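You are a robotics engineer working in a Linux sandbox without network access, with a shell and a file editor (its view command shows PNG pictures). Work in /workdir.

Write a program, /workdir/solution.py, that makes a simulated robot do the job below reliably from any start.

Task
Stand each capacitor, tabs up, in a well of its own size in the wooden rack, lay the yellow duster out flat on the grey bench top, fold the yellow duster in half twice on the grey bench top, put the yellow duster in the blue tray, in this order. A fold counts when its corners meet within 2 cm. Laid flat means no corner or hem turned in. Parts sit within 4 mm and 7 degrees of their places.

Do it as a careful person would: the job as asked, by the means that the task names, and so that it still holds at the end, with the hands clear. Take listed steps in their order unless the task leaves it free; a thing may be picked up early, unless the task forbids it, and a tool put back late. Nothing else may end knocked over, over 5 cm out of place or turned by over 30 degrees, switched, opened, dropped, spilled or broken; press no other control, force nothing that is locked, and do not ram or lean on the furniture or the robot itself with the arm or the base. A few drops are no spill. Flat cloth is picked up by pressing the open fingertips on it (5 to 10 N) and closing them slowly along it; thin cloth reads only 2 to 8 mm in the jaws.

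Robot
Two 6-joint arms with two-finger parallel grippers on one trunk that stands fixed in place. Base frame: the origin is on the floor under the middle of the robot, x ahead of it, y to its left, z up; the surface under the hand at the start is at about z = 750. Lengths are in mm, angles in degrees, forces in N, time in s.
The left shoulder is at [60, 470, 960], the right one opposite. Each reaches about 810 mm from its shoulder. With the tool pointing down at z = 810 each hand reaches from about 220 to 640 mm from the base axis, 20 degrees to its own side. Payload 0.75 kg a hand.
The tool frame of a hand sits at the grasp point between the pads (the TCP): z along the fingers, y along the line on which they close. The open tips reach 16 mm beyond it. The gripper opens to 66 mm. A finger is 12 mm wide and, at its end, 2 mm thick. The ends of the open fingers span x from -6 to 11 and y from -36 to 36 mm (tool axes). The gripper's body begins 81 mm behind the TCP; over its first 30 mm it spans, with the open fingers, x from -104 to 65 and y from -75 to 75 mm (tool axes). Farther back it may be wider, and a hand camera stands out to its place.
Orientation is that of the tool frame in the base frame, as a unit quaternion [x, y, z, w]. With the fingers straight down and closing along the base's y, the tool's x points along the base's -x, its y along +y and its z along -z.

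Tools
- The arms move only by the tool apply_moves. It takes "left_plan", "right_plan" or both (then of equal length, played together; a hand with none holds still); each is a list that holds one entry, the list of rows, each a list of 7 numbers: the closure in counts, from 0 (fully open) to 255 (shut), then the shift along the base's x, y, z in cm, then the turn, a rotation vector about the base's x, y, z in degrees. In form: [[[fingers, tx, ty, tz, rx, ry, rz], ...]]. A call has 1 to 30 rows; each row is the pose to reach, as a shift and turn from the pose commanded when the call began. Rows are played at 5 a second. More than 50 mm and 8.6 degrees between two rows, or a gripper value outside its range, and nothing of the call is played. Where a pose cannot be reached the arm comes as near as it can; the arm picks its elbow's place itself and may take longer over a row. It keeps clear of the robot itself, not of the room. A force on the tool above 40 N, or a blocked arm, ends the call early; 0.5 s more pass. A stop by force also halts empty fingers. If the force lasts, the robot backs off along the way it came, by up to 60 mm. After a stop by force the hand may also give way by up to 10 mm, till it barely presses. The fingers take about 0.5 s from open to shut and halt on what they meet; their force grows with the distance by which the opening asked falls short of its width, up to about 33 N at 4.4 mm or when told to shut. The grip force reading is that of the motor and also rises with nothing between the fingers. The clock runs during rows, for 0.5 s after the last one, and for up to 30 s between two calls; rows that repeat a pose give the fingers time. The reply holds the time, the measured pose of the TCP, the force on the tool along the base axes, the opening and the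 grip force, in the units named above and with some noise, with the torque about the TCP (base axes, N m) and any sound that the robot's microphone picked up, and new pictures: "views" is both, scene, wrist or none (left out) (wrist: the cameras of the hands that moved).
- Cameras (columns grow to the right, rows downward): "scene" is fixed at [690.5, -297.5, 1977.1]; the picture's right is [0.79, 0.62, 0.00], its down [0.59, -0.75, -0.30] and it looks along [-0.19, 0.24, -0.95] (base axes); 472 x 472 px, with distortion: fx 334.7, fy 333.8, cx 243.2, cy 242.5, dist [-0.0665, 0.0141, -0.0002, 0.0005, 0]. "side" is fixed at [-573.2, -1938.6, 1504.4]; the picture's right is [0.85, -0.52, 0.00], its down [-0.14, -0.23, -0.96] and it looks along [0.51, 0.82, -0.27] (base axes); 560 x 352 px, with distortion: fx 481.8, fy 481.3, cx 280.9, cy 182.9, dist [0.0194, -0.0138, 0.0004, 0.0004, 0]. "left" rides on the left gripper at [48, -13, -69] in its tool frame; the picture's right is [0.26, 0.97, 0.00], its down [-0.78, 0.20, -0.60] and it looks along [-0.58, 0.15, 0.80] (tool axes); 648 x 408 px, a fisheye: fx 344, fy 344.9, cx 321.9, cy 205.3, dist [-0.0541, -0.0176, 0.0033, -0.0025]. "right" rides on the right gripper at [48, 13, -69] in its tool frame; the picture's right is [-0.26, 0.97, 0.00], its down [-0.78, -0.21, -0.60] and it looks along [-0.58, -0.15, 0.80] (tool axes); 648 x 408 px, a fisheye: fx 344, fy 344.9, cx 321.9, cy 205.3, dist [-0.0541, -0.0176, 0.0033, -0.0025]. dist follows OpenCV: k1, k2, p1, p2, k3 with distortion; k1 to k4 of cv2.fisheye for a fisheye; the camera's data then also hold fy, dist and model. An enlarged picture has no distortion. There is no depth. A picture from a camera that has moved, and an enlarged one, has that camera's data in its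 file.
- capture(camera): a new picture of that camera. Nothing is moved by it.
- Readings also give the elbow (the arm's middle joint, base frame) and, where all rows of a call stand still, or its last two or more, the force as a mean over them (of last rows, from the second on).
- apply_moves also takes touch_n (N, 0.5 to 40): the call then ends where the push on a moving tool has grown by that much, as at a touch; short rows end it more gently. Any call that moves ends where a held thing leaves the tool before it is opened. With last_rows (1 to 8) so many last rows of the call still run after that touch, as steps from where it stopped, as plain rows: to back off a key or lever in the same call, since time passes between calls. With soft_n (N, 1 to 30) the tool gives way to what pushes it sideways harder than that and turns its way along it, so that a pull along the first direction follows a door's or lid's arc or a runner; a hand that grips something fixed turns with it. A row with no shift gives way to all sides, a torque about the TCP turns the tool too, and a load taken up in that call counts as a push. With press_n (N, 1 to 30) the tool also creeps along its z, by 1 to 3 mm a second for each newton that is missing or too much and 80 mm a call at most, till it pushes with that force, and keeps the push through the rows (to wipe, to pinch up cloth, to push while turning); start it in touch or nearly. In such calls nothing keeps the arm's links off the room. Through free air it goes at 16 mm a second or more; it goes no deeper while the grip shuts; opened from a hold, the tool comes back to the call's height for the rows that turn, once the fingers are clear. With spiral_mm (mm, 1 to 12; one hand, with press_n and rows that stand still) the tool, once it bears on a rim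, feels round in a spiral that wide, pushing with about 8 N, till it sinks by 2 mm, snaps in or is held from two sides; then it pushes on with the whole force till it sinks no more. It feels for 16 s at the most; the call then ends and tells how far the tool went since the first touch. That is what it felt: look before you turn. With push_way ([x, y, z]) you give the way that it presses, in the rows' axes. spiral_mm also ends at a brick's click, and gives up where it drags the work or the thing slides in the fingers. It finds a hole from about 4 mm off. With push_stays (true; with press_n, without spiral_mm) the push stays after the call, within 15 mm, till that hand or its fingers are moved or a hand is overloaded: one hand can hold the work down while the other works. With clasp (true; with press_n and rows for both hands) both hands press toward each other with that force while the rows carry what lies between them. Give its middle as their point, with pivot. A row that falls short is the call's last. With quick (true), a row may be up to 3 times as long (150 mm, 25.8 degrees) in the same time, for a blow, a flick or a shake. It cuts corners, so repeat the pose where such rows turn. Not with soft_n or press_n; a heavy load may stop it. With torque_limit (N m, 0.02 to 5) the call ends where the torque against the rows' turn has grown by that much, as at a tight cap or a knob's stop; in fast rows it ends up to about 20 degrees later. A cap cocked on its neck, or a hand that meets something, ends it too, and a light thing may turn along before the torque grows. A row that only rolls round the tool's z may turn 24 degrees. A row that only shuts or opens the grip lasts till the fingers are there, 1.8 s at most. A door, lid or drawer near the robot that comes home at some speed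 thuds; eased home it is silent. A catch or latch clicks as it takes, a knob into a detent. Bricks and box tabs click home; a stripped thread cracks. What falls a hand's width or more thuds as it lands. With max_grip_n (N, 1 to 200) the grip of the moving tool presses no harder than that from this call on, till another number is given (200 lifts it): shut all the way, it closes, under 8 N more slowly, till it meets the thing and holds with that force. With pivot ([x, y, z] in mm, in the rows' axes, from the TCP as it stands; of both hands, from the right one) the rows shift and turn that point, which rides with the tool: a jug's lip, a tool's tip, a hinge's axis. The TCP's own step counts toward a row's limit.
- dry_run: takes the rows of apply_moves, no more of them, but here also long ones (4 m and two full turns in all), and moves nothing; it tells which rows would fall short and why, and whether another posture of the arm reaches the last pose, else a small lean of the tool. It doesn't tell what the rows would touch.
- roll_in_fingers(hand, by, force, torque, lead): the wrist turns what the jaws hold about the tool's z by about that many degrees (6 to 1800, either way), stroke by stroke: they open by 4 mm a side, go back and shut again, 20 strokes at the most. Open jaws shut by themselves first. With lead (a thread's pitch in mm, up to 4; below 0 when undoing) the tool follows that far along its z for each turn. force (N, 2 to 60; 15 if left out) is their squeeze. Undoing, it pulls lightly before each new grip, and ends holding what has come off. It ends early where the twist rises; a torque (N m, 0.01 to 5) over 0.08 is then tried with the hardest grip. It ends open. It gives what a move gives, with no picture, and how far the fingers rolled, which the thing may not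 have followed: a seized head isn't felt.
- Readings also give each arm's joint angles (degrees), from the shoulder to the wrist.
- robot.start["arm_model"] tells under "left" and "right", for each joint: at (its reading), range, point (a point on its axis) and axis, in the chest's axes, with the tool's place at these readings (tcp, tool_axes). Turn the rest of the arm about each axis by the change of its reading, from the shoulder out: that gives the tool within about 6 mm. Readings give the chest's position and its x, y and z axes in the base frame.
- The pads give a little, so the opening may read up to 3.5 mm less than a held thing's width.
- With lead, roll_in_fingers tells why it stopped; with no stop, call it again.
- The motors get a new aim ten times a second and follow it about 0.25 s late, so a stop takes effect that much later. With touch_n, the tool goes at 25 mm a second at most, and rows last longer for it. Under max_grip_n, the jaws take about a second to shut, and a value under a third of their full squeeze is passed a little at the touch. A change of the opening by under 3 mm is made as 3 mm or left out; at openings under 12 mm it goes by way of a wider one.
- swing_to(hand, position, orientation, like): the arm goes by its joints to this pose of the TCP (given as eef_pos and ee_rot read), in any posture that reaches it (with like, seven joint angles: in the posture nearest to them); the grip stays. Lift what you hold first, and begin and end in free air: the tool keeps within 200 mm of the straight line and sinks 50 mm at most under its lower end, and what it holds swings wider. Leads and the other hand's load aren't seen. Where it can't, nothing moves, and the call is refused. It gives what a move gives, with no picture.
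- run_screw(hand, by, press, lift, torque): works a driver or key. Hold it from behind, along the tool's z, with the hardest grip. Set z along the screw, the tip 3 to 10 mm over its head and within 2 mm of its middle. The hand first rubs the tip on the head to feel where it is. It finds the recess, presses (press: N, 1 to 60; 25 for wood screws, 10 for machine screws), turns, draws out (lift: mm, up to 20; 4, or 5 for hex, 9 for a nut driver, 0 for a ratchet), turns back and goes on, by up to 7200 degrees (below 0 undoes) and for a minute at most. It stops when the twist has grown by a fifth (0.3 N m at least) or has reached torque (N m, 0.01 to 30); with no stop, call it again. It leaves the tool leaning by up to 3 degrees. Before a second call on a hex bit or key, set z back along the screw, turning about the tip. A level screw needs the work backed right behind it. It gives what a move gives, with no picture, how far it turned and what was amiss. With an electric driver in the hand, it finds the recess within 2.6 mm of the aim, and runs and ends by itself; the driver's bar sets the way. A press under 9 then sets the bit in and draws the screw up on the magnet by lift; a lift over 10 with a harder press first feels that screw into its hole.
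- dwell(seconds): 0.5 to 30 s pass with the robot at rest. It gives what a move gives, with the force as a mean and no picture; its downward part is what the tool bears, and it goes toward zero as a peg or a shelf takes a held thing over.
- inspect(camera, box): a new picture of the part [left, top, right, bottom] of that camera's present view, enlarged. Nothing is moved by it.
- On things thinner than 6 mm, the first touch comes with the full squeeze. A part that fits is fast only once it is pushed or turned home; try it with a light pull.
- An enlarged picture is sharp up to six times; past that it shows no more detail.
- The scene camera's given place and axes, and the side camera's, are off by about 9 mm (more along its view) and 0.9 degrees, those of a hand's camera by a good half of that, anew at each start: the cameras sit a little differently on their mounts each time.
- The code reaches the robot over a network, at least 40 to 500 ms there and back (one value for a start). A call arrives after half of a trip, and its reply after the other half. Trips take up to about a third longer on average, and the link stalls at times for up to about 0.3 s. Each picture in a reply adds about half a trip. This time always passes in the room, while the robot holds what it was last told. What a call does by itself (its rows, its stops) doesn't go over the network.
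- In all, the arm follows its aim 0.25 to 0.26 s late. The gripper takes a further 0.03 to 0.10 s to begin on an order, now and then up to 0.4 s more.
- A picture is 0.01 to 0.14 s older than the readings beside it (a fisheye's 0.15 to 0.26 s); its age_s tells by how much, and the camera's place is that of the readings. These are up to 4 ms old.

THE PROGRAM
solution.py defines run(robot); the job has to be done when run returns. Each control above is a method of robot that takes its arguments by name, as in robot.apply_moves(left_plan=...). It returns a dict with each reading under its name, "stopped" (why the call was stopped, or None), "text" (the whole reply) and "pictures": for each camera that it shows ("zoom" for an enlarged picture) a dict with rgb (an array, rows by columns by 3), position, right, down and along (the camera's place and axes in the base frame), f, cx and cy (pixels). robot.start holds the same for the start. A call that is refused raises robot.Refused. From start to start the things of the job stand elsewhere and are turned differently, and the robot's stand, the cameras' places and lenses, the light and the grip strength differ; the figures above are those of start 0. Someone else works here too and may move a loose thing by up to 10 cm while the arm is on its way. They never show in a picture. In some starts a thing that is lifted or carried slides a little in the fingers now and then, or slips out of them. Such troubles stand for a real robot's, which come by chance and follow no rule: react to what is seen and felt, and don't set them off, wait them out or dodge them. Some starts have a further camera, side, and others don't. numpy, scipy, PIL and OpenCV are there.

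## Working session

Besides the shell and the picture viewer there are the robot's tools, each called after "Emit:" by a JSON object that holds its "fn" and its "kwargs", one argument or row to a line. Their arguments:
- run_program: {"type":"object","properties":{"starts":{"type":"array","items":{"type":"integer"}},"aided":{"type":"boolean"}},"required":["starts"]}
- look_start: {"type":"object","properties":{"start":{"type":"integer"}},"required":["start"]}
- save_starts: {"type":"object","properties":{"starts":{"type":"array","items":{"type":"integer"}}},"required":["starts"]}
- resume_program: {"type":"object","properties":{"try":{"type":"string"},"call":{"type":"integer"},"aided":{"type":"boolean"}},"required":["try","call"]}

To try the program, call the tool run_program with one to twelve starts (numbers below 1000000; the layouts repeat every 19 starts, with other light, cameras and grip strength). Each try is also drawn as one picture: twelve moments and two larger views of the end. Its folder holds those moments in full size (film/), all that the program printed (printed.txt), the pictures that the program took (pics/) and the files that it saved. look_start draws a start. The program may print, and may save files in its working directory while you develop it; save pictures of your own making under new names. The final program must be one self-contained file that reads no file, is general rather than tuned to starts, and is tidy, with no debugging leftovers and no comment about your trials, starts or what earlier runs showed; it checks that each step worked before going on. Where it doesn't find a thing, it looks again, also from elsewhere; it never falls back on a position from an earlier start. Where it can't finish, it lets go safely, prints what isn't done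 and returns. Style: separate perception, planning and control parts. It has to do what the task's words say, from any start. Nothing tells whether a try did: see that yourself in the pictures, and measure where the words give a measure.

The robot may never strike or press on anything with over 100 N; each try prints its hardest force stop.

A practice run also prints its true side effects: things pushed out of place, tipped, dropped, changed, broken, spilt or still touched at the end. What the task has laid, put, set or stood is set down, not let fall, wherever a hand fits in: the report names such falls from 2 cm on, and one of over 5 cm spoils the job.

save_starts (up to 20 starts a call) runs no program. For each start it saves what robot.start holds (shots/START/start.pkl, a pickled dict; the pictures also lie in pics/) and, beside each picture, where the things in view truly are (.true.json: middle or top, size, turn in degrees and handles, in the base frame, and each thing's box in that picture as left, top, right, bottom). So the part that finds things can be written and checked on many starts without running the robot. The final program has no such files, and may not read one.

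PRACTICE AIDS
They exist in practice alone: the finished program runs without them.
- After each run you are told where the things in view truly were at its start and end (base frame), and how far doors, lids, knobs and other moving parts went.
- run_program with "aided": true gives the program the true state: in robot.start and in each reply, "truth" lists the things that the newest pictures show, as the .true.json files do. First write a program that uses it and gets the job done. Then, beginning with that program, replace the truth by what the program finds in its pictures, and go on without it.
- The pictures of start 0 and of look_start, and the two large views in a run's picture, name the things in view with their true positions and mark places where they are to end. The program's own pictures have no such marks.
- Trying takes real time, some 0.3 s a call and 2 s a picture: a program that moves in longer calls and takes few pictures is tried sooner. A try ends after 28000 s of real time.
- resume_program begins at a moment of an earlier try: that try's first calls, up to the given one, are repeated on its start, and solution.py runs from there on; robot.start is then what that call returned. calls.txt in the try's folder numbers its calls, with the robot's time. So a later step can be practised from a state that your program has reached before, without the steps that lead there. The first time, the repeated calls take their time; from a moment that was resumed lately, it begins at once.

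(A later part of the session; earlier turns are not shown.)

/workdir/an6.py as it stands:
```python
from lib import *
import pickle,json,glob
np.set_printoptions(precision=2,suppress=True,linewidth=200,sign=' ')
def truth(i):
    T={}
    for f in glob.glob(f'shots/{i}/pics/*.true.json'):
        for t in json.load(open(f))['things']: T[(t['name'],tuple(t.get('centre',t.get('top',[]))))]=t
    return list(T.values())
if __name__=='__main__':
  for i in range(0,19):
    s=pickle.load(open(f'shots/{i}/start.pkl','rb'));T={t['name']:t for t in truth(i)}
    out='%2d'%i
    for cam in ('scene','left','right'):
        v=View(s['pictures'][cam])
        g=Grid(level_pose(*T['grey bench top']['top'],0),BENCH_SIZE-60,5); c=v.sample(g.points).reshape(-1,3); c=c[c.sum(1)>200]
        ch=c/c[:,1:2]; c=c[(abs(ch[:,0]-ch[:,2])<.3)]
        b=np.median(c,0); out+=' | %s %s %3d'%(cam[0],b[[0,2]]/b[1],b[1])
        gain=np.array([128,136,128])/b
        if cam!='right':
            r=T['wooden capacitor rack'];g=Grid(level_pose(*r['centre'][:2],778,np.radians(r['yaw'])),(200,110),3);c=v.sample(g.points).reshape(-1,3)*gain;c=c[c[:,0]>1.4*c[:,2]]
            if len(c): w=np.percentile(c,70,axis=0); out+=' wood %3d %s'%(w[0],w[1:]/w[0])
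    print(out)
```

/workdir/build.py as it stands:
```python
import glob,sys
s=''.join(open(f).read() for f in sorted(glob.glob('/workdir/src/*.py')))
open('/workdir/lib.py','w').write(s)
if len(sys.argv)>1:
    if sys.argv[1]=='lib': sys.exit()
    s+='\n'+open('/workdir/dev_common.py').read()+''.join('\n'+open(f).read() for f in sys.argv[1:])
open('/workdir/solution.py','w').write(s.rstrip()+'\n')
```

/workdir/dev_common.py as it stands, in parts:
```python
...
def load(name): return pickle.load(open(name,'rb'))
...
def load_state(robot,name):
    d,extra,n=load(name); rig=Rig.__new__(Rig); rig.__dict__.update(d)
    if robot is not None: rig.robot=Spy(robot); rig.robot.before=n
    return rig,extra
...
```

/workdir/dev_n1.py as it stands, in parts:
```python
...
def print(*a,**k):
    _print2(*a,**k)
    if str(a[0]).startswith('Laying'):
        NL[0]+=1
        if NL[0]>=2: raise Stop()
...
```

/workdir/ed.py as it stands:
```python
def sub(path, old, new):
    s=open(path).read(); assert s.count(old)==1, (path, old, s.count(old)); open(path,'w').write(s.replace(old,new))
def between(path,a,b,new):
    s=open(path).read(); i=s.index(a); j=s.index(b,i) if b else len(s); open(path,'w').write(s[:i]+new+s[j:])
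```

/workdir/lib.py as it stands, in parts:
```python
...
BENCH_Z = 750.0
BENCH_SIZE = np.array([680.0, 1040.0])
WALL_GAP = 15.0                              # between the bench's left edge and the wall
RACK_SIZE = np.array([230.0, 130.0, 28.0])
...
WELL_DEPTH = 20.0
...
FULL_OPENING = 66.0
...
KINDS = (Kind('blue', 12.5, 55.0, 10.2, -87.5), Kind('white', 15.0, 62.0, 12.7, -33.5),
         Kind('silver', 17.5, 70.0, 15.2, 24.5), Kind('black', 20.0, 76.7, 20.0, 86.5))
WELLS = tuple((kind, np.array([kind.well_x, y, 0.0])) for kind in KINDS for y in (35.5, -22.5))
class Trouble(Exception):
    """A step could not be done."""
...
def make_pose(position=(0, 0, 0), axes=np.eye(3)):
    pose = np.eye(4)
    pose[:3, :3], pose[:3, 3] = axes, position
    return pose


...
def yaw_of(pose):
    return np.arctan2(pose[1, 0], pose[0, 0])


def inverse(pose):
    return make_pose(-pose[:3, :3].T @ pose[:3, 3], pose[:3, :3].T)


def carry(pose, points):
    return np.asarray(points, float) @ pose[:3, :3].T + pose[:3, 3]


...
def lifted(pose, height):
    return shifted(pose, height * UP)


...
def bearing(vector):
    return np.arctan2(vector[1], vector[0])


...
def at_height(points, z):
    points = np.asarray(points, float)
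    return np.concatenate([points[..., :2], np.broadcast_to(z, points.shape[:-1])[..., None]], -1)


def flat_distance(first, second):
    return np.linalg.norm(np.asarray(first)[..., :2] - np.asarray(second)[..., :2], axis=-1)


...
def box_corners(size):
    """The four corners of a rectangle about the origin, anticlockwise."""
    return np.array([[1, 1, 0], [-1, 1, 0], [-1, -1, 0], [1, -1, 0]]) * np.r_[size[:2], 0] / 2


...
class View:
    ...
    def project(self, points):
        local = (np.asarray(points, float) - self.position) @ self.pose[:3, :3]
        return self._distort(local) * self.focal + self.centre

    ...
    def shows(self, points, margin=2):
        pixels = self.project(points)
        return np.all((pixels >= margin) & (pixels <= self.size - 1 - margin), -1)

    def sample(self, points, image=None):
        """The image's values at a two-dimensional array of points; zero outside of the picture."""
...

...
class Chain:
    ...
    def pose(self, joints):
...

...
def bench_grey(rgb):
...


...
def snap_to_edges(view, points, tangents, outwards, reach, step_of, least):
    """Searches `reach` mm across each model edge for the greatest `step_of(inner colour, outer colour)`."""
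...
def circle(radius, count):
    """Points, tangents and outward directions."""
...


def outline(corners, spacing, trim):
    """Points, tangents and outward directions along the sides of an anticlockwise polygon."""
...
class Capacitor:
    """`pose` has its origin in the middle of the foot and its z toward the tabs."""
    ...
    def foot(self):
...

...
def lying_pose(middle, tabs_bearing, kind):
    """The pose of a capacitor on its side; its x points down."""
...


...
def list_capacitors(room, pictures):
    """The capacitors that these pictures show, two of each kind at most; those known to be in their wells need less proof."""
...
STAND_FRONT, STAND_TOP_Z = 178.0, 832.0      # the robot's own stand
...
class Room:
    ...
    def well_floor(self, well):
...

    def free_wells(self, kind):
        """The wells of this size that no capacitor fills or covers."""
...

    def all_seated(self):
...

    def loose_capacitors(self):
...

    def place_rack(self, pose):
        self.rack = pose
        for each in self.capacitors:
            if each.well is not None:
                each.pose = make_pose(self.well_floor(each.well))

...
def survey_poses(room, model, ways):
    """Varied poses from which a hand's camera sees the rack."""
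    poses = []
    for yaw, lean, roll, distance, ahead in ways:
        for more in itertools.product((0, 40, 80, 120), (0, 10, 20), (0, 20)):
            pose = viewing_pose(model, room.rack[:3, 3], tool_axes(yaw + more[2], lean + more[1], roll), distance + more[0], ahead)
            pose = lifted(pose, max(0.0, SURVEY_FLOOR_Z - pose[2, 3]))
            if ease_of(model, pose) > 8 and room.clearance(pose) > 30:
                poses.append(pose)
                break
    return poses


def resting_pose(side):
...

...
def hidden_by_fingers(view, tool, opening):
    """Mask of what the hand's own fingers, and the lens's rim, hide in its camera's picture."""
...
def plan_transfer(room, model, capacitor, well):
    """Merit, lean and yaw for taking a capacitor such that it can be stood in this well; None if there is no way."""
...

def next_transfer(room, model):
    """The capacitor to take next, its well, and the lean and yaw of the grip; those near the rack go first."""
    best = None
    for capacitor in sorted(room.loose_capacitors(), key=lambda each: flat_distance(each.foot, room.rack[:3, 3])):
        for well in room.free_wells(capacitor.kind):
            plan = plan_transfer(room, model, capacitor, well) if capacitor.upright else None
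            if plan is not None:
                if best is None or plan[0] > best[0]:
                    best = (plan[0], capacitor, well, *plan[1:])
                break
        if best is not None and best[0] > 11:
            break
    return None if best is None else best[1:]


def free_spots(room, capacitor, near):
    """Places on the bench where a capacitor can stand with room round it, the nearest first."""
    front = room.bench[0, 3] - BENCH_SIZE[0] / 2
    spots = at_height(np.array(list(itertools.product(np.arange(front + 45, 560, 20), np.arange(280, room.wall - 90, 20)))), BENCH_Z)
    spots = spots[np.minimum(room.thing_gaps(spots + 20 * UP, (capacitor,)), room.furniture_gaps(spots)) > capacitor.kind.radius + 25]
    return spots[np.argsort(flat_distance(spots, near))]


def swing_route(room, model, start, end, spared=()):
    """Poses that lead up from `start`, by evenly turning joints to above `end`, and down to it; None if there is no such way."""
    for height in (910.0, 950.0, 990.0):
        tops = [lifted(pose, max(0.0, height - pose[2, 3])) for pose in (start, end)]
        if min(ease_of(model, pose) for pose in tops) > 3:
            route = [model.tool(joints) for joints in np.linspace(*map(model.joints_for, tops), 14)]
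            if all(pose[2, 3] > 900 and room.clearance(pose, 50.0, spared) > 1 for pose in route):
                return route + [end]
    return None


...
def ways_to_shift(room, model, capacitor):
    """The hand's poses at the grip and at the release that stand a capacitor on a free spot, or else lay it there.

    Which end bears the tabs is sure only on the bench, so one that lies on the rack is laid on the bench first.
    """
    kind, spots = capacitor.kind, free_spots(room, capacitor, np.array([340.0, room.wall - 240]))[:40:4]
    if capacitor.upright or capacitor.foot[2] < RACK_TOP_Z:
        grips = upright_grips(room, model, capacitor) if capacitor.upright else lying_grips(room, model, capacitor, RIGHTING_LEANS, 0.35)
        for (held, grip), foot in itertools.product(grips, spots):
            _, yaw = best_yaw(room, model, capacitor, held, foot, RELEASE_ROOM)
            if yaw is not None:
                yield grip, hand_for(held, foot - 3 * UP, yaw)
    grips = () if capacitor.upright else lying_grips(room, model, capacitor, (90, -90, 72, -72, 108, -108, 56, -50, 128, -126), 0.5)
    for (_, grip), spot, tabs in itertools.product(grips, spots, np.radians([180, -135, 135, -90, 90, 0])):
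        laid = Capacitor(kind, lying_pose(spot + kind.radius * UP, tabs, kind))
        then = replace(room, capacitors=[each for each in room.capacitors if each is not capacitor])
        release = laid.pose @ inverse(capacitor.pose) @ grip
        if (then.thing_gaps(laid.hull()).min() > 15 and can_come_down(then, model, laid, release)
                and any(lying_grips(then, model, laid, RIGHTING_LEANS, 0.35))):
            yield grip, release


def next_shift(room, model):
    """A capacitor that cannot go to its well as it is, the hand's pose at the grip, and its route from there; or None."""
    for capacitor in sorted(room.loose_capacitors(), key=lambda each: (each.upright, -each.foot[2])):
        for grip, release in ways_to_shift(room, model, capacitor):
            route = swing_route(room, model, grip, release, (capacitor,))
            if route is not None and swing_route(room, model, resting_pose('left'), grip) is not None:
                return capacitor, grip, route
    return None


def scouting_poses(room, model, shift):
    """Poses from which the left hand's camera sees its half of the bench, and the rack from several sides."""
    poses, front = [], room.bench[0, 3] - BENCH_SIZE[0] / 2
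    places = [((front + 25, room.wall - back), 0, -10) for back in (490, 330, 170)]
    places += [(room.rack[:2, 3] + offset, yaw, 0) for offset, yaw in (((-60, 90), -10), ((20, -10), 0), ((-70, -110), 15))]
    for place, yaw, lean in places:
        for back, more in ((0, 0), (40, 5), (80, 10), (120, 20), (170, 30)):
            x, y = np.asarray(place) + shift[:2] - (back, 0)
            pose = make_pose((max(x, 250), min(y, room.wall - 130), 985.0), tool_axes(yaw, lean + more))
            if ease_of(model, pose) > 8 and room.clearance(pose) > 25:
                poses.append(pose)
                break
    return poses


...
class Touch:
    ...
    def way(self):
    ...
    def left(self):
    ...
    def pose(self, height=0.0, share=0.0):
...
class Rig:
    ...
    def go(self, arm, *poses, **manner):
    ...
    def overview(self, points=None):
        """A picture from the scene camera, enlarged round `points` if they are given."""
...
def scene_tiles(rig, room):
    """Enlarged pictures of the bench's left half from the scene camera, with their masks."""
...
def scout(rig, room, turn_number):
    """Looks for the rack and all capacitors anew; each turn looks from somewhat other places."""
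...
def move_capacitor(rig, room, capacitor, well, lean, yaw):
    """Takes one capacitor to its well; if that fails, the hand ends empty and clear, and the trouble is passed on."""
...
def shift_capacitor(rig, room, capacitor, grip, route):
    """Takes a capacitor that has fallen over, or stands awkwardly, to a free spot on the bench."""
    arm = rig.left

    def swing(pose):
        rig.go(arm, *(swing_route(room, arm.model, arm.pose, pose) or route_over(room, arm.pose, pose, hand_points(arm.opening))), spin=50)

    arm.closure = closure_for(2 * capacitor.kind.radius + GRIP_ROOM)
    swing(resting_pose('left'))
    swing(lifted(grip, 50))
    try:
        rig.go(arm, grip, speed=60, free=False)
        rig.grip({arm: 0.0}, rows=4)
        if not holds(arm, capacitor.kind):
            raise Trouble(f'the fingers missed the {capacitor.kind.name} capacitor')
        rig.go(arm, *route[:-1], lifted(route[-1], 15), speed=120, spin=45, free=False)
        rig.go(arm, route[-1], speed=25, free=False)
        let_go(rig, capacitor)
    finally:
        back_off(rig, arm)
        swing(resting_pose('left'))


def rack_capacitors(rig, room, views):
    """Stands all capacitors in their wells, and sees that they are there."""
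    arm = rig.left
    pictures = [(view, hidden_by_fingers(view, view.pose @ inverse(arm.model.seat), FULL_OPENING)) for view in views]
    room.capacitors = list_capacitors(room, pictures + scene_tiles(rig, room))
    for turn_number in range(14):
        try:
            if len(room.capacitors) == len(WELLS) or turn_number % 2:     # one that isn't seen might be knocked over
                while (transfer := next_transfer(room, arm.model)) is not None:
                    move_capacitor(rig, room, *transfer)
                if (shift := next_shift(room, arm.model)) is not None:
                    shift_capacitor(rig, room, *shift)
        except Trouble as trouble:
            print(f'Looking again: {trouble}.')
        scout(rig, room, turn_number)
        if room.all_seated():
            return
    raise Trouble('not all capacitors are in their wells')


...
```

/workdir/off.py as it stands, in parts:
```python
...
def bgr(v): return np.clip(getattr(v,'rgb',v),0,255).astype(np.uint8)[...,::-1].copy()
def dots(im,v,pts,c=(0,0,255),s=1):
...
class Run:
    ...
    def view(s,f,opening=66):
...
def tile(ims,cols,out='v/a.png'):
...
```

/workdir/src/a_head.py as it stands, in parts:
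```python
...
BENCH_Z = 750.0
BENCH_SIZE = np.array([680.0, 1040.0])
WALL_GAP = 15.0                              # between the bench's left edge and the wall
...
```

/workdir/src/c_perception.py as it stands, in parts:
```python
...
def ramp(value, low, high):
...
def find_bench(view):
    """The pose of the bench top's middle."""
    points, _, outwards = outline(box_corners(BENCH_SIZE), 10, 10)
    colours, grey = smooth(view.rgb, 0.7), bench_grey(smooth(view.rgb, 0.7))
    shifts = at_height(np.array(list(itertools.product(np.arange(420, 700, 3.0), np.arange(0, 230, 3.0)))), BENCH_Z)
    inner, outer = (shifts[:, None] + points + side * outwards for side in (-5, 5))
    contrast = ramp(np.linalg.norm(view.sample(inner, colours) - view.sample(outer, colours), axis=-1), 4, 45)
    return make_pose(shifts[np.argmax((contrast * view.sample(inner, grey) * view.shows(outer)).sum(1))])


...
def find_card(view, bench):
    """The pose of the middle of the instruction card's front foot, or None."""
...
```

```bash
cd /workdir && cat off.py; grep -n 'class Edges' -B2 -A50 src/c_perception.py; grep -n 'def outline' -A14 src/b_geometry.py; grep -n 'def bench_grey' -A8 src/c_perception.py; grep -h gauge runs/118_start*/log.txt
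```

```text
from lib import *
exec(open('/workdir/dev_common.py').read())
from an6 import truth
from mont import mont
def bgr(v): return np.clip(getattr(v,'rgb',v),0,255).astype(np.uint8)[...,::-1].copy()
def dots(im,v,pts,c=(0,0,255),s=1):
    for p in v.project(pts).reshape(-1,2): cv2.circle(im,(int(round((p[0]+.5)*s*8-4)),int(round((p[1]+.5)*s*8-4))),6,c,-1,cv2.LINE_AA,3)
import json,glob,sys
def pic(f):
    d=json.load(open(f[:-4]+'.json')); d['rgb']=cv2.imread(f)[...,::-1]; return d
class Run:
    def __init__(s,run,state='racked',frm=None):
        s.dir='runs/'+run; s.rig,s.E=load_state(None,f'runs/{frm or run}/{state}.pkl'); s.room=s.E['room']
        s.files=sorted(glob.glob(s.dir+'/pics/*.png'),key=lambda f:int(f.split('/')[-1].split('_')[0]))
        s.calls=[l.split() for l in open(s.dir+'/calls.txt')]
        pc=[int(c[0]) for c in s.calls if c[-1] in('capture','inspect')]
        fs=[f for f in s.files if int(f.split('/')[-1].split('_')[0])>0]
        s.bycall=dict(zip(pc[-len(fs):],fs))
    def view(s,f,opening=66):
        if isinstance(f,int): f=s.bycall[f]
        v=View(pic(f)); nm=f.split('_')[-1][:-4]; rig=s.rig
        if nm=='side': return v
        if np.linalg.norm(v.position-rig.scene_given[:3,3])<5:
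            v.rgb*=GREY/bench_colour(v,rig.scene_colour); v=v.placed(rig.scene_pose@inverse(rig.scene_given)@v.pose); v.hidden=np.zeros(v.rgb.shape[:2],bool); v.side='scene'; return v
        arm=getattr(rig,nm); v.rgb*=GREY/bench_colour(v,arm.bench_colour)
        q=arm.model.chain.direct(v.pose@inverse(arm.model.mount)); tool=arm.model.tool(q); v=v.placed(tool@arm.model.seat); v.tool=tool; v.hidden=hidden_by_fingers(v,tool,opening); v.side=nm
        return v
    def views(s,last,n): return [s.view(c) for c in sorted(c for c in s.bycall if c<=last)[-n:]]

def draw_fp(fp,cs=None,h=420):
    im=bgr(fp.rgb); im[~fp.seen]=(90,0,90)
    for o in fp.outlines: cv2.polylines(im,[fp.grid.cell(o).round().astype(np.int32)],True,(255,0,0),1)
    for c in (fp.corners() if cs is None else cs):
        p=tuple(fp.grid.cell(c.point).round().astype(int).tolist())
        for s in c.sides: cv2.line(im,p,tuple(fp.grid.cell(c.point+30*s).round().astype(int).tolist()),(0,255,0) if c.true else (0,0,255),2)
    im=np.ascontiguousarray(im.transpose(1,0,2)[::-1,::-1]); k=h/im.shape[0]; H,W=im.shape[:2]; im=cv2.resize(im,None,fx=k,fy=k,interpolation=cv2.INTER_AREA)
    for c in (fp.corners() if cs is None else cs):
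        x,y=fp.grid.cell(c.point); cv2.putText(im,'%.2f'%c.likeness,(int((W-y)*k)-15,int((H-x)*k)-5),0,.45,(255,255,255),1,cv2.LINE_AA)
    return im
def tile(ims,cols,out='v/a.png'):
    h=max(i.shape[0] for i in ims); w=max(i.shape[1] for i in ims); ims=[cv2.copyMakeBorder(i,0,h-i.shape[0]+2,0,w-i.shape[1]+2,0) for i in ims]
    while len(ims)%cols: ims.append(ims[0]*0)
    cv2.imwrite(out,np.vstack([np.hstack(ims[i:i+cols]) for i in range(0,len(ims),cols)]))
def scene_view(f,rig):
    v=View(pic(f)); v.rgb*=GREY/bench_colour(v,rig.scene_colour); return v.placed(rig.scene_pose@inverse(rig.scene_given)@v.pose)
68-
69-@dataclass
70:class Edges:
71-    """Where a picture shows the edges of a model."""
72-    pixels: np.ndarray
73-    normals: np.ndarray
74-    found: np.ndarray
75-    before: np.ndarray
76-    after: np.ndarray
77-
78-    def misses(self, view, points):
79-        return np.sum((view.project(points[self.found]) - self.pixels[self.found]) * self.normals[self.found], 1)
80-
81-
82-def snap_to_edges(view, points, tangents, outwards, reach, step_of, least):
83-    """Searches `reach` mm across each model edge for the greatest `step_of(inner colour, outer colour)`."""
84-    pixels = view.project(points)
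85-    along = unit(view.project(points + 0.3 * tangents) - pixels)
86-    normals = np.stack([along[:, 1], -along[:, 0]], 1)
87-    normals *= np.sign(np.sum(normals * (view.project(points + 0.3 * outwards) - pixels), 1))[:, None]
88-    span = max(2.0, reach * view.focal[0] / np.median(np.linalg.norm(points - view.position, axis=1)))
89-    offsets = np.arange(-span - 1, span + 1.01, 0.25)
90-    profiles = values_at(smooth(view.rgb, 0.6), pixels[:, None] + offsets[:, None] * normals[:, None])
91-    inside = ~np.isnan(profiles).any((1, 2))
92-    profiles = np.nan_to_num(profiles)
93-    steps = step_of(profiles[:, :-8], profiles[:, 8:])
94-    best, rows = steps.argmax(1), np.arange(len(points))
95-    found = inside & (best > 0) & (best < steps.shape[1] - 1) & (steps[rows, best] > least)
96-    best = np.clip(best, 1, steps.shape[1] - 2)
97-    low, top, high = (steps[rows, best + i] for i in (-1, 0, 1))
98-    offset = offsets[best + 4] + 0.25 * np.clip(0.5 * (low - high) / (low - 2 * top + high - 1e-9), -1, 1)
99-    return Edges(pixels + offset[:, None] * normals, normals, found, profiles[rows, best], profiles[rows, best + 8])
100-
101-
102-def circle(radius, count):
103-    """Points, tangents and outward directions."""
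104-    outwards = heading(np.arange(count) * 2 * np.pi / count)
105-    return radius * outwards, np.cross(UP, outwards), outwards
106-
107-
108-def outline(corners, spacing, trim):
109-    """Points, tangents and outward directions along the sides of an anticlockwise polygon."""
110-    points, tangents = [], []
111-    for first, second in zip(corners, np.roll(corners, -1, 0)):
112-        lengths = np.arange(trim, np.linalg.norm(second - first) - trim, spacing)
113-        points.append(first + lengths[:, None] * unit(second - first))
114-        tangents.append(np.tile(unit(second - first), (len(lengths), 1)))
115-    tangents = np.vstack(tangents)
116-    return np.vstack(points), tangents, np.cross(tangents, UP)
117-
118-
119-def best_match(view, evidence, template, guess, span, yaws):
120-    """The level pose near `guess` at which `template`, a Grid with weights, gathers the most evidence."""
40:def bench_grey(rgb):
41-    level = rgb.mean(-1)
42-    return ramp(-np.ptp(rgb, axis=-1) / (level + 1), -0.075, -0.04) * ramp(level, 65, 90) * ramp(-level, -190, -165)
43-
44-
45-def blueness(rgb):
46-    return (rgb[..., 2] - rgb[..., 0]) / (rgb[..., 2] + rgb[..., 0] + 20)
47-
48-
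gauge [ 4.29  2.76  0.    0.    0.    0.24]
gauge [ 3.65  2.38  0.    0.    0.    0.02]
gauge [ 0.73  3.03  0.    0.    0.   -0.34]
gauge [ 2.2  -2.79  0.    0.    0.   -0.03]
gauge [ 4.54  2.64  0.    0.    0.   -0.22]
gauge [-1.3   3.25  0.    0.    0.   -0.03]
gauge [-3.47  3.4   0.    0.    0.    0.16]
gauge [ 2.4  -1.02  0.    0.    0.   -0.15]
gauge [ 0.4   1.68  0.    0.    0.   -0.6 ]
gauge [ 1.86  3.38  0.    0.    0.   -0.34]
gauge [ 2.43  1.61  0.    0.    0.   -0.22]
gauge [-1.35  3.33  0.    0.    0.   -0.13]
```

```bash
cd /workdir && python3 build.py lib && cat > an91.py <<'E'
from off import *
ims=[]
for run in sorted(glob.glob('runs/118_start*'))+sorted(glob.glob('runs/103_start*')):
    try: R=Run(run[5:],'surveyed')
    except Exception as e: print(run,e); continue
    n=load(run+'/surveyed.pkl')[2]; c=max(c for c in R.bycall if c<=n); v=R.view(c); room=R.room
    T=R.E.get('T',np.eye(4)); s=int(run.split('start')[1])
    true=carry(T,np.array([550. if s in(2,8,10,11,16,17,18) else 600.,117,750]))
    pts,tan,out=outline(box_corners(BENCH_SIZE),10,10); world=carry(room.bench,pts)
    e=snap_to_edges(v,world,tan,out,16,lambda a,b:np.linalg.norm(a-b,axis=-1)*bench_grey(a),12)
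    # offsets in mm
    k=np.sum((v.project(world+out)-v.project(world))*e.normals,1); off=np.sum((e.pixels-v.project(world))*e.normals,1)/k
    res=[]
    for w in ((-1,0),(1,0),(0,-1),(0,1)):
        m=(out[:,:2]@w>.9)&e.found
        res.append((int(m.sum()),*np.round(np.percentile(off[m],[25,50,75]) if m.any() else [0,0,0]).astype(int).tolist()))
    print(s,(room.bench[:2,3]-true[:2]).round(),'near/far/right/left',res)
    if len(ims)<4:
        im=cv2.resize(bgr(v),None,fx=2,fy=2,interpolation=cv2.INTER_CUBIC); dots(im,v,world,(0,0,255),2)
        for p in e.pixels[e.found]: cv2.circle(im,(int((p[0]+.5)*2),int((p[1]+.5)*2)),1,(0,255,0),-1)
        ims.append(im)
tile(ims[:2],2)
E
python3 an91.py
```

```text
0 [-13. -11.] near/far/right/left [(99, -3, -2, -1), (3, -13, -12, -12), (66, -1, 0, 1), (48, 16, 18, 19)]
11 [  7. -12.] near/far/right/left [(102, 0, 0, 1), (64, 1, 3, 6), (66, 1, 1, 2), (9, -3, 8, 16)]
12 [ -7. -11.] near/far/right/left [(98, 2, 3, 4), (16, 12, 12, 12), (66, 0, 1, 2), (16, 4, 14, 16)]
13 [-11. -12.] near/far/right/left [(102, -2, 0, 1), (34, -12, 0, 11), (66, 4, 4, 4), (6, -4, -1, 4)]
15 [ -8. -12.] near/far/right/left [(102, 2, 3, 3), (16, 12, 13, 13), (66, -1, -1, 0), (24, -10, -2, 11)]
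17 [  6. -12.] near/far/right/left [(83, 14, 15, 16), (71, 1, 2, 2), (66, -1, -1, 0), (10, -7, 4, 8)]
2 [  6. -11.] near/far/right/left [(31, 14, 14, 15), (78, 2, 2, 3), (66, 1, 2, 2), (11, -13, -4, -1)]
4 [-12.  -9.] near/far/right/left [(98, -2, -1, 0), (44, -3, -1, 1), (66, 2, 2, 3), (7, -8, -1, 8)]
6 [ -8. -10.] near/far/right/left [(102, 0, 3, 5), (48, 10, 11, 12), (66, 0, 2, 4), (31, 8, 9, 11)]
7 [ -9. -12.] near/far/right/left [(99, 1, 2, 3), (54, 12, 13, 13), (66, -2, -1, 0), (8, 8, 17, 19)]
8 [-10. -14.] near/far/right/left [(96, 0, 1, 2), (33, 12, 13, 14), (66, -2, -2, -1), (10, -8, -3, 1)]
9 [ -5. -11.] near/far/right/left [(101, 4, 5, 7), (93, 9, 13, 13), (66, 1, 2, 3), (10, 0, 8, 13)]
1 [ -8. -11.] near/far/right/left [(101, 2, 2, 3), (54, 17, 18, 18), (66, 1, 1, 1), (24, -1, 4, 10)]
10 [ -8. -12.] near/far/right/left [(100, 0, 2, 2), (16, 10, 15, 16), (66, 2, 3, 3), (6, -12, -10, -7)]
14 [-11. -10.] near/far/right/left [(101, -4, 0, 2), (16, -13, -10, 0), (66, 2, 4, 6), (21, 6, 13, 14)]
16 [ 5. -6.] near/far/right/left [(84, 11, 13, 14), (79, 1, 2, 3), (66, 2, 3, 4), (18, 9, 13, 13)]
3 [-8. -6.] near/far/right/left [(97, -3, 1, 5), (1, 13, 13, 13), (66, 2, 4, 6), (27, 11, 12, 13)]
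5 [ -7. -13.] near/far/right/left [(91, 0, 3, 5), (27, 12, 12, 12), (66, -2, 0, 2), (20, 4, 10, 11)]
```

View /workdir/v/a.png

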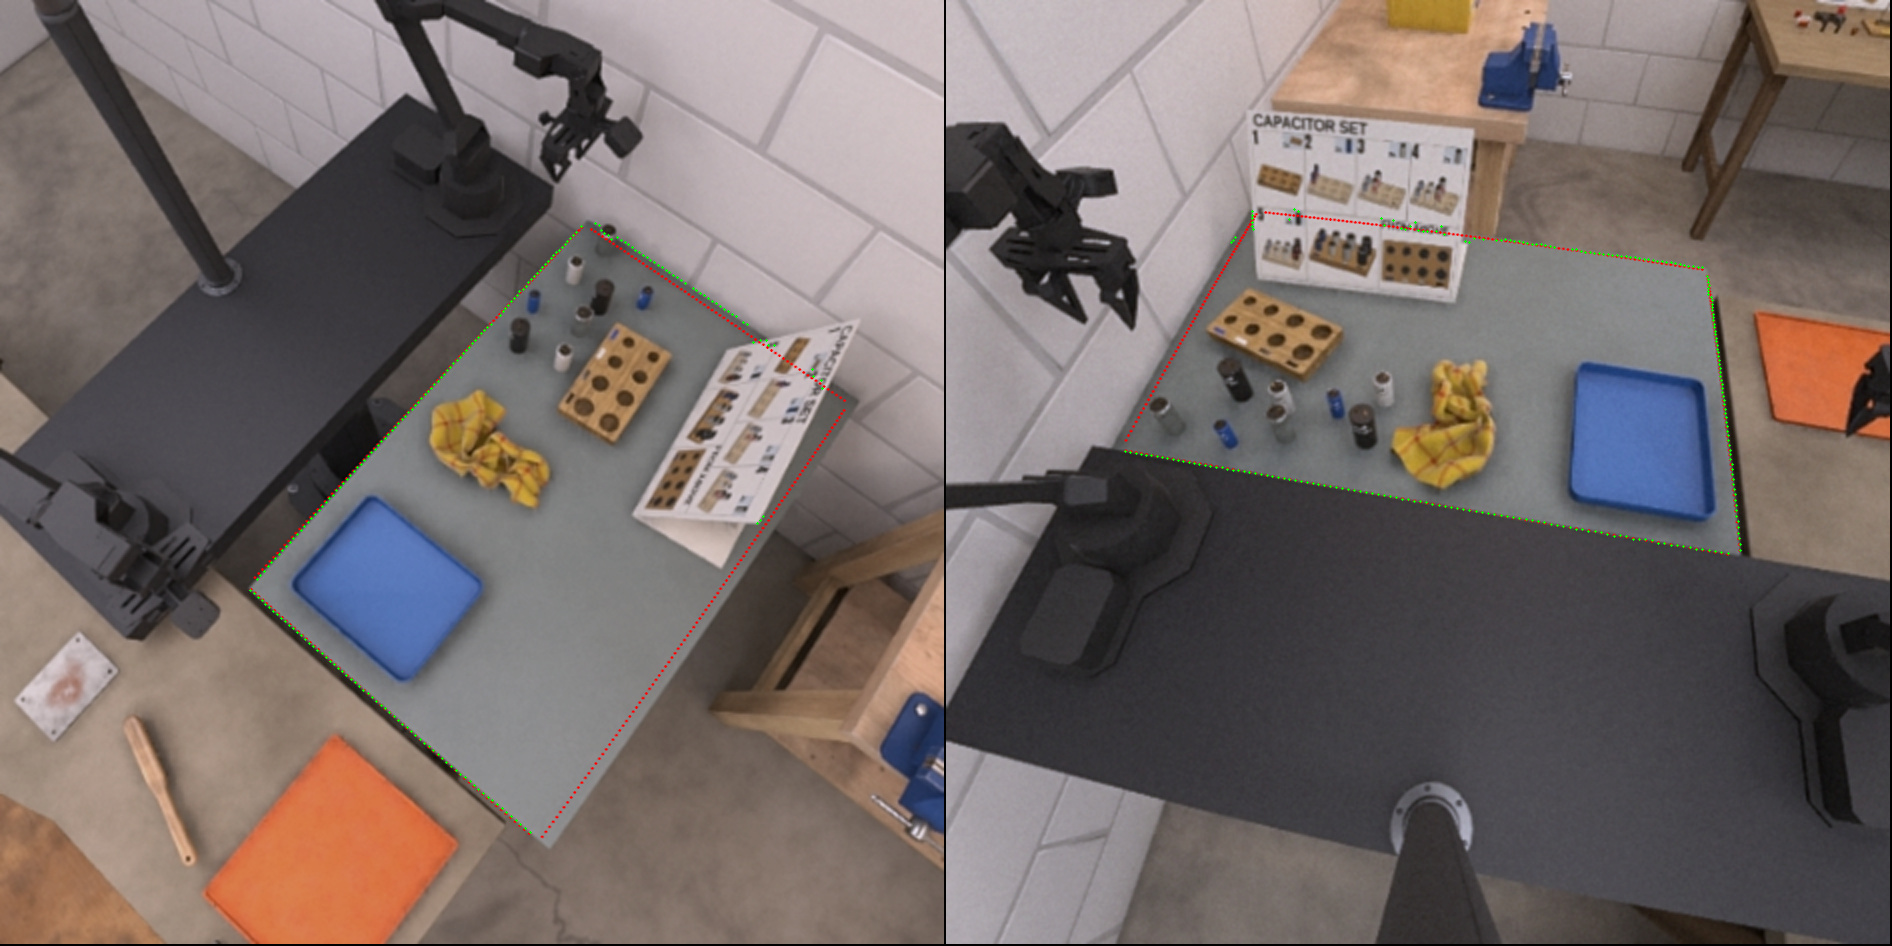

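```bash
cd /workdir && python3 - <<'E'
from ed import *
sub('src/a_head.py','BENCH_SIZE = np.array([680.0, 1040.0])','BENCH_SIZE = np.array([700.0, 1050.0])')
sub('src/c_perception.py',"""    return make_pose(shifts[np.argmax((contrast * view.sample(inner, grey) * view.shows(outer)).sum(1))])
""","""    scores = (contrast * view.sample(inner, grey) * view.shows(outer)).sum(1)
    near_best = flat_distance(shifts, shifts[scores.argmax()]) < 10
    return make_pose(np.average(shifts, 0, near_best * ramp(scores / scores.max(), 0.9, 1.0)))
""")
E
python3 build.py lib && cat > an92.py <<'E'
from off import *
for run in sorted(glob.glob('runs/118_start*'))+sorted(glob.glob('runs/103_start*')):
    R=Run(run[5:],'surveyed')
    n=load(run+'/surveyed.pkl')[2]; c=max(c for c in R.bycall if c<=n); v=R.view(c); room=R.room
    T=R.E.get('T',np.eye(4)); s=int(run.split('start')[1])
    true=carry(T,np.array([550. if s in(2,8,10,11,16,17,18) else 600.,110,750]))
    b=find_bench(v); cd=find_card(v,b)
    print(s,(b[:2,3]-true[:2]).round(1),'card',room.card[:2,3].round(),cd[:2,3].round(),round(np.degrees(yaw_of(cd))))
E
python3 an92.py; grep -n 'BENCH_SIZE' src/*.py | cut -c1-170
```

```text
0 [-3.1  4.7] card [ 699.  357.] [ 699.  366.] 6
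11 [ 18.5   5.9] card [ 691.  328.] [ 690.  328.] 1
12 [-2.7  4.4] card [ 694.  288.] [ 694.  289.] 7
13 [-2.3 -0.2] card [ 743.  380.] [ 743.  382.] 0
15 [-2.4  3.6] card [ 645.  374.] [ 647.  374.] 3
17 [-0.4  6. ] card [ 682.  406.] [ 681.  405.] 0
2 [-1.1  4.3] card [ 660.  409.] [ 660.  411.] 1
4 [-2.7  6.4] card [ 739.  371.] [ 740.  369.] 1
6 [-3.2  3. ] card [ 732.  337.] [ 731.  337.] -2
7 [-3.2  6.3] card [ 719.  303.] [ 717.  305.] -1
8 [-2.5  3.5] card [ 693.  322.] [ 692.  322.] -1
9 [-1.2  2.1] card [ 749.  374.] [ 748.  374.] 0
1 [-0.6  2.4] card [ 737.  326.] [ 735.  323.] -6
10 [ 1.5 -1.2] card [ 685.  360.] [ 685.  358.] 1
14 [-1.1  2.3] card [ 733.  369.] [ 733.  368.] 0
16 [-1.4  7.8] card [ 645.  395.] [ 647.  396.] 1
3 [-1.   6.8] card [ 692.  335.] [ 693.  335.] -10
5 [-3.   2.5] card [ 734.  377.] [ 734.  376.] 1
src/a_head.py:19:BENCH_SIZE = np.array([700.0, 1050.0])
src/c_perception.py:229:    points, _, outwards = outline(box_corners(BENCH_SIZE), 10, 10)
src/g_planning.py:52:        return self.bench[1, 3] + BENCH_SIZE[1] / 2 + WALL_GAP
src/g_planning.py:85:        return (within(carry(inverse(self.bench), points), BENCH_SIZE, 5) & (self.furniture_gaps(points) > WALL_GAP - 5)
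src/g_planning.py:237:    front = room.bench[0, 3] - BENCH_SIZE[0] / 2
src/g_planning.py:311:    poses, front = [], room.bench[0, 3] - BENCH_SIZE[0] / 2
src/gb_duster_plans.py:180:    near = max(room.bench[0, 3] - BENCH_SIZE[0] / 2, STAND_FRONT + 58)
src/k_racking.py:28:    front = room.bench[0, 3] - BENCH_SIZE[0] / 2
src/l_spreading.py:13:    whole = Footprint([masked(view, hidden_by_arms(rig, view))], Grid(at_level(room.bench, level), BENCH_SIZE + (60, 0), 3.0))
```

```bash
cd /workdir && cat an90.py | head -30; grep -n 'class Capacitor' -A42 src/d_capacitors.py | head -70
```

```text
from off import *
import lib
for s in (15,12):
    rig,E=load_state(None,f'runs/118_start{s}/end.pkl'); room=E['room']; m=rig.left.model
    print(s,'wall',room.wall,'card',pose_change(room.card).round(),'rack',pose_change(room.rack).round())
    for c in room.loose_capacitors():
        print(c.kind.name,c.foot.round(),c.upright,c.pose[:3,2].round(2))
        if c.kind.name=='blue':
          for lean in UPRIGHT_LEANS+(44.,-36.):
            held=upright_hold(c.kind,lean); out=[]
            for yaw in np.arange(-120,121,10.):
                p=hand_for(held,c.foot,yaw); op=2*c.kind.radius+GRIP_ROOM
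                pts=carry(p,hand_points(op))
                g=min(room.clearance(lifted(p,h),op,(c,)) for h in (0,20,45)); e=min(ease_of(m,lifted(p,h)) for h in (-5,110))
                out.append((min(g,e),int(yaw),round(g),round(e),round((room.wall-pts[:,1]).min()),round(room.furniture_gaps(pts).min()),round(room.thing_gaps(pts,(c,)).min())))
            print(lean,[o[1:] for o in sorted(out)[-3:]])
8:class Capacitor:
9-    """`pose` has its origin in the middle of the foot and its z toward the tabs."""
10-    kind: Kind
11-    pose: np.ndarray
12-    well: int = None
13-
14-    @property
15-    def foot(self):
16-        return self.pose[:3, 3]
17-
18-    @property
19-    def lid(self):
20-        return carry(self.pose, self.kind.height * UP)
21-
22-    @property
23-    def upright(self):
24-        return self.pose[2, 2] > 0.95
25-
26-    def hull(self, grow=0.0):
27-        rim = circle(self.kind.radius + grow, 16)[0]
28-        tabs = rim / 2 + (self.kind.height + TAB_HEIGHT + grow) * UP
29-        return carry(self.pose, np.vstack([rim - grow * UP, rim + (self.kind.height + grow) * UP, tabs]))
30-
31-    def distances(self, points):
32-        local, half = carry(inverse(self.pose), points), (self.kind.height + TAB_HEIGHT) / 2
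33-        return outside(np.c_[np.hypot(local[:, 0], local[:, 1]) - self.kind.radius, np.abs(local[:, 2] - half) - half])
34-
35-
36-def lying_pose(middle, tabs_bearing, kind):
37-    """The pose of a capacitor on its side; its x points down."""
38-    tabs = heading(np.float64(tabs_bearing))
39-    return make_pose(middle - kind.height / 2 * tabs, np.array([-UP, np.cross(UP, tabs), tabs]).T)
40-
41-
42-def capacitor_colours(view):
43-    """How much each pixel looks like a lid, like each kind's sleeve, like a tab, and like any part but a tab."""
44-    rgb = smooth(view.rgb, 0.9)
45-    green, blue = shares(rgb)
46-    level, plain = rgb.mean(-1), ramp(blue, 0.56, 0.64)
47-    lid = ramp(-green, -0.965, -0.93) * ramp(-blue, -1.15, -1.08) * ramp(level, 30, 42) * ramp(-level, -145, -125)
48-    tabs = cv2.morphologyEx(lid * plain, cv2.MORPH_CLOSE, cv2.getStructuringElement(cv2.MORPH_ELLIPSE, (11, 11)))
49-    colours = {'lid': np.maximum(lid * plain, tabs * (1 - plain)),
50-               'blue': ramp(blueness(rgb), 0.06, 0.2),
--
76:class CapacitorSearch:
77-    """Finds capacitors in several pictures, each with a mask of what is to be left out of it."""
78-
79-    def __init__(self, pictures):
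80-        self.views, self.masks = zip(*pictures)
81-        self.colours = [capacitor_colours(view) for view in self.views]
82-
83-    def _fused(self, values, seen, points):
84-        """The mean of the pictures' values; a picture counts less the more aslant it shows a point."""
85-        weights = np.array([ramp(unit(view.position - points)[..., 2], 0.56, 0.77) + 0.02 for view in self.views]) * seen
86-        return (np.sum(values * weights, 0) / np.maximum(weights.sum(0), 1.3 if len(self.views) > 1 else 0.01)).astype(np.float32)
87-
88-    def standing(self, area, size, kinds=KINDS, step=1.5):
89-        """Upright capacitors that may have their feet on the level of `area`, best first, each with its score."""
90-        grid, found = Grid(area, size, step), []
91-        for kind in kinds:
92-            scores, seen = zip(*(standing_scores(view, colours, kind, grid, mask)
93-                                 for view, colours, mask in zip(self.views, self.colours, self.masks)))
94-            score = self._fused(np.array(scores), np.array(seen), grid.points + kind.height * UP)
95-            peaks = np.argwhere((score == cv2.dilate(score, np.ones((9, 9)))) & (score > 0.05))
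96-            found += [(score[row, column], Capacitor(kind, make_pose(grid.points[row, column]))) for row, column in peaks]
97-        return sorted(found, key=lambda pair: -pair[0])
98-
99-    def lying(self, area, size, kind, others, bears):
100-        """The score of the capacitor that best lies on the level of `area`, and that capacitor.
101-
```

```bash
cd /workdir && python3 - <<'E'
from ed import *
sub('src/a_head.py','WALL_GAP = 15.0 ','WALL_GAP = 13.0 ')
g='src/g_planning.py'
sub(g,'''    @property
    def wall(self):
''','''    @property
    def front(self):
        """The x of the bench's near edge."""
        return self.bench[0, 3] - BENCH_SIZE[0] / 2

    @property
    def wall(self):
''')
sub(g,'''    def place_rack(self, pose):
''','''    def neighbours(self, foot, but):
        """The capacitors that may be in the way of a hand that comes down on `foot`."""
        return [each for each in self.capacitors if each is not but and flat_distance((each.foot + each.lid) / 2, foot) < 85]

    def place_rack(self, pose):
''')
between(g,'def next_transfer(room, model):','def free_spots(','''def transfer_of(room, model, capacitor):
    """Merit, well, lean and yaw for taking a capacitor as it is to a well; None if there is no way."""
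    for well in room.free_wells(capacitor.kind) if capacitor.upright else ():
        plan = plan_transfer(room, model, capacitor, well)
        if plan is not None:
            return plan[0], well, *plan[1:]
    return None


def next_transfer(room, model, may_crowd):
    """The capacitor to take next, its well, and the lean and yaw of the grip; those near the rack go first.

    One that is seated next to a loose one may bar the way to that, so it goes only if it `may_crowd`.
    """
    best = None
    for capacitor in sorted(room.loose_capacitors(), key=lambda each: flat_distance(each.foot, room.rack[:3, 3])):
        plan = transfer_of(room, model, capacitor)
        if plan is None or not may_crowd and any(each.well is None for each in room.neighbours(room.well_floor(plan[1]), capacitor)):
            continue
        if best is None or plan[0] > best[0]:
            best = (plan[0], capacitor, *plan[1:])
        if best[0] > 11:
            break
    return None if best is None else best[1:]


''')
sub(g,'''    front = room.bench[0, 3] - BENCH_SIZE[0] / 2
    spots = at_height(np.array(list(itertools.product(np.arange(front + 45, 560, 20), np.arange(280, room.wall - 90, 20)))), BENCH_Z)
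''','''    spots = at_height(np.array(list(itertools.product(np.arange(room.front + 45, 560, 20), np.arange(280, room.wall - 90, 20)))), BENCH_Z)
''')
sub(g,'''def swing_route(''','''def spare_spots(room, capacitor):
    return free_spots(room, capacitor, np.array([340.0, room.wall - 240]))[:40:4]


def swing_route(''')
sub(g,"free_spots(room, capacitor, np.array([340.0, room.wall - 240]))[:40:4]\n    if capacitor","spare_spots(room, capacitor)\n    if capacitor")
between(g,'def next_shift(room, model):','def scouting_poses(','''def stuck_capacitors(room, model):
    """The loose capacitors that lie, or that can't go to their wells from where they stand but could from elsewhere."""
    def better_elsewhere(capacitor):
        return any(transfer_of(room, model, Capacitor(capacitor.kind, make_pose(spot))) for spot in spare_spots(room, capacitor)[::3])

    stuck = [each for each in room.loose_capacitors()
             if not each.upright or (transfer_of(room, model, each) is None and better_elsewhere(each))]
    return sorted(stuck, key=lambda each: (each.upright, -each.foot[2]))


def next_shift(room, model, capacitors):
    """The first of these capacitors that can be taken to a free spot, the hand's pose at the grip, and its route from there."""
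    for capacitor in capacitors:
        for grip, release in ways_to_shift(room, model, capacitor):
            route = swing_route(room, model, grip, release, (capacitor,))
            if route is not None and swing_route(room, model, resting_pose('left'), grip) is not None:
                return capacitor, grip, route
    return None


''')
sub(g,"    poses, front = [], room.bench[0, 3] - BENCH_SIZE[0] / 2\n    places = [((front + 25,","    poses = []\n    places = [((room.front + 25,")
sub('src/gb_duster_plans.py','max(room.bench[0, 3] - BENCH_SIZE[0] / 2, STAND_FRONT + 58)','max(room.front + 4, STAND_FRONT + 58)')
k='src/k_racking.py'
sub(k,'''    front = room.bench[0, 3] - BENCH_SIZE[0] / 2
    views = [rig.overview(circle(185, 16)[0] + (front + ahead,''','''    views = [rig.overview(circle(185, 16)[0] + (room.front + ahead,''')
sub(k,'''        rig.go(arm, *route[:-1], lifted(route[-1], 15), speed=120, spin=45, free=False)
        rig.go(arm, route[-1], speed=25, free=False)
''','''        rig.go(arm, lifted(grip, WELL_DEPTH + 5), speed=30, free=False)
        rig.go(arm, *route[:-1], lifted(route[-1], 15), speed=120, spin=45, free=False)
        rig.go(arm, route[-1], speed=25, free=False)
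        capacitor.well, capacitor.pose = None, route[-1] @ inverse(grip) @ capacitor.pose
''')
between(k,'def rack_capacitors(',None,'''def work_through(rig, room):
    """Seats capacitors till one has to be shifted first; if the hand doesn't get at that one, it shifts those round it."""
    model = rig.left.model
    while room.loose_capacitors():
        transfer = next_transfer(room, model, may_crowd=False)
        stuck = [] if transfer else stuck_capacitors(room, model)
        if shift := next_shift(room, model, stuck):
            return shift_capacitor(rig, room, *shift)
        if transfer := transfer or next_transfer(room, model, may_crowd=True):
            move_capacitor(rig, room, *transfer)
            continue
        for capacitor in stuck[:1]:
            while shift := next_shift(room, model, room.neighbours((capacitor.foot + capacitor.lid) / 2, capacitor)):
                shift_capacitor(rig, room, *shift)
        return


def rack_capacitors(rig, room, views):
    """Stands all capacitors in their wells, and sees that they are there."""
    arm = rig.left
    pictures = [(view, hidden_by_fingers(view, view.pose @ inverse(arm.model.seat), FULL_OPENING)) for view in views]
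    room.capacitors = list_capacitors(room, pictures + scene_tiles(rig, room))
    for turn_number in range(16):
        try:
            if len(room.capacitors) == len(WELLS) or turn_number % 2:     # one that isn't seen might be knocked over
                work_through(rig, room)
        except Trouble as trouble:
            print(f'Looking again: {trouble}.')
        scout(rig, room, turn_number)
        if room.all_seated():
            return
    raise Trouble('not all capacitors are in their wells')
''')
E
python3 build.py lib; cat > an93.py <<'E'
# dry run of the capacitor order
from off import *
import lib,time
def sim(rig,room):
    out=[]
    def mv(rig,room,c,w,lean,yaw):
        m=transfer_of(room,rig.left.model,c)[0]; out.append(f'{c.kind.name[:3]}{w}:{m:.0f}'); c.well,c.pose=w,make_pose(room.well_floor(w))
    def sh(rig,room,c,grip,route):
        out.append(f'SHIFT {c.kind.name} w{c.well} {c.foot.round()}'); c.well,c.pose=None,route[-1]@inverse(grip)@c.pose
        if c.upright: c.pose=make_pose(at_height(c.foot,750.))
        else: c.pose=lying_pose(at_height((c.foot+c.lid)/2,750+c.kind.radius),bearing(c.pose[:3,2]),c.kind)
        if len(out)>20: raise SystemExit(out)
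    lib.move_capacitor=mv; lib.shift_capacitor=sh
    for t in range(8):
        t0=time.time(); work_through(rig,room); out.append(f'|{time.time()-t0:.0f}s')
        if not room.loose_capacitors(): break
    return ' '.join(out)+('' if not room.loose_capacitors() else ' FAIL')
def bench(room,s,T):
    room.bench=make_pose(carry(T,np.array([548. if s in(2,8,10,11,16,17,18) else 598.,114+float(sys.argv[2]),750])))
if sys.argv[1]=='end':
  for s in (15,12):
    rig,E=load_state(None,f'runs/118_start{s}/end.pkl'); room=E['room']; bench(room,s,E['T']); print(s,room.wall,sim(rig,room))
else:
  rooms=load('rooms.pkl'); rig,E=load_state(None,f'runs/118_start0/end.pkl')
  for s in range(19):
    room=rooms[s]; bench(room,s,np.eye(4))
    tr=json.load(open(glob.glob(f'shots/{s}/pics/*scene.true.json')[0])); tr=tr if isinstance(tr,list) else tr.get('things',tr)
    room.capacitors=[]
    for t in tr:
        if 'capacitor' in t['name'] and 'rack' not in t['name']:
            k=min(KINDS,key=lambda k:abs(2*k.radius-min(t['size'][:2]))); room.capacitors.append(Capacitor(k,make_pose((*(t.get('centre') or t['top'])[:2],750.))))
    print(s,len(room.capacitors),sim(rig,room),flush=True)
E
python3 an93.py end 0; python3 an93.py all 0
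```

```text
15 652.3601354648407 blu1:2 |1s
12 651.4985309666009 blu1:9 SHIFT white w3 [ 508.  388.  758.] SHIFT black w6 [ 579.  275.  758.] SHIFT silver w4 [ 572.  336.  758.] |3s SHIFT silver wNone [ 544.  282.  796.] |2s sil4:18 bla6:18 bla7:18 whi3:18 SHIFT silver wNone [ 369.  300.  768.] |0s sil5:17 |0s
0 8 whi2:18 sil4:18 bla6:18 blu0:18 bla7:18 blu1:18 whi3:18 sil5:7 |2s
1 8 blu0:17 sil4:18 whi2:18 bla6:18 bla7:17 blu1:17 whi3:18 sil5:12 |1s
2 8 bla6:18 bla7:18 blu0:14 whi2:18 sil4:16 whi3:18 blu1:10 sil5:8 |7s
3 8 sil4:18 blu0:18 bla6:18 whi2:17 blu1:18 whi3:18 bla7:18 sil5:9 |2s
4 8 blu0:16 bla6:18 blu1:17 whi2:16 sil4:16 sil5:17 whi3:17 bla7:18 |1s
5 8 whi2:15 blu0:15 whi3:17 bla6:12 blu1:17 bla7:15 sil4:14 sil5:10 |5s
6 8 blu0:17 sil4:18 bla6:18 whi2:17 blu1:14 bla7:18 whi3:18 sil5:17 |1s
7 8 whi2:16 bla6:18 whi3:18 sil4:16 sil5:17 blu0:13 bla7:18 blu1:17 |2s
8 8 blu0:18 whi2:18 bla6:17 whi3:18 bla7:18 sil4:16 blu1:18 sil5:9 |3s
9 8 whi2:16 bla6:13 sil4:15 sil5:17 blu0:17 bla7:15 whi3:17 blu1:6 |6s
10 8 sil4:18 whi2:18 bla6:18 blu0:18 whi3:18 bla7:18 sil5:17 blu1:4 |4s
11 8 bla6:18 whi2:18 blu0:17 sil4:16 blu1:18 sil5:18 whi3:17 bla7:18 |0s
12 8 blu0:18 sil4:18 bla6:18 whi2:18 sil5:18 bla7:18 whi3:18 blu1:7 |3s
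13 8 blu0:16 bla6:13 sil4:14 sil5:17 whi2:15 whi3:17 bla7:16 blu1:17 |4s
14 8 whi2:18 whi3:18 sil4:17 bla6:15 blu0:17 bla7:16 blu1:17 sil5:16 |1s
15 8 sil4:17 bla6:18 whi2:18 bla7:18 blu0:15 whi3:18 sil5:9 blu1:-1 |7s
16 8 sil4:18 whi2:18 bla6:18 blu0:18 whi3:18 bla7:18 blu1:18 sil5:9 |3s
17 8 sil4:17 whi2:17 whi3:18 bla6:16 bla7:18 blu0:13 blu1:17 sil5:16 |2s
18 8 bla6:18 sil4:17 blu0:17 blu1:15 whi2:17 sil5:18 bla7:18 whi3:17 |0s
```

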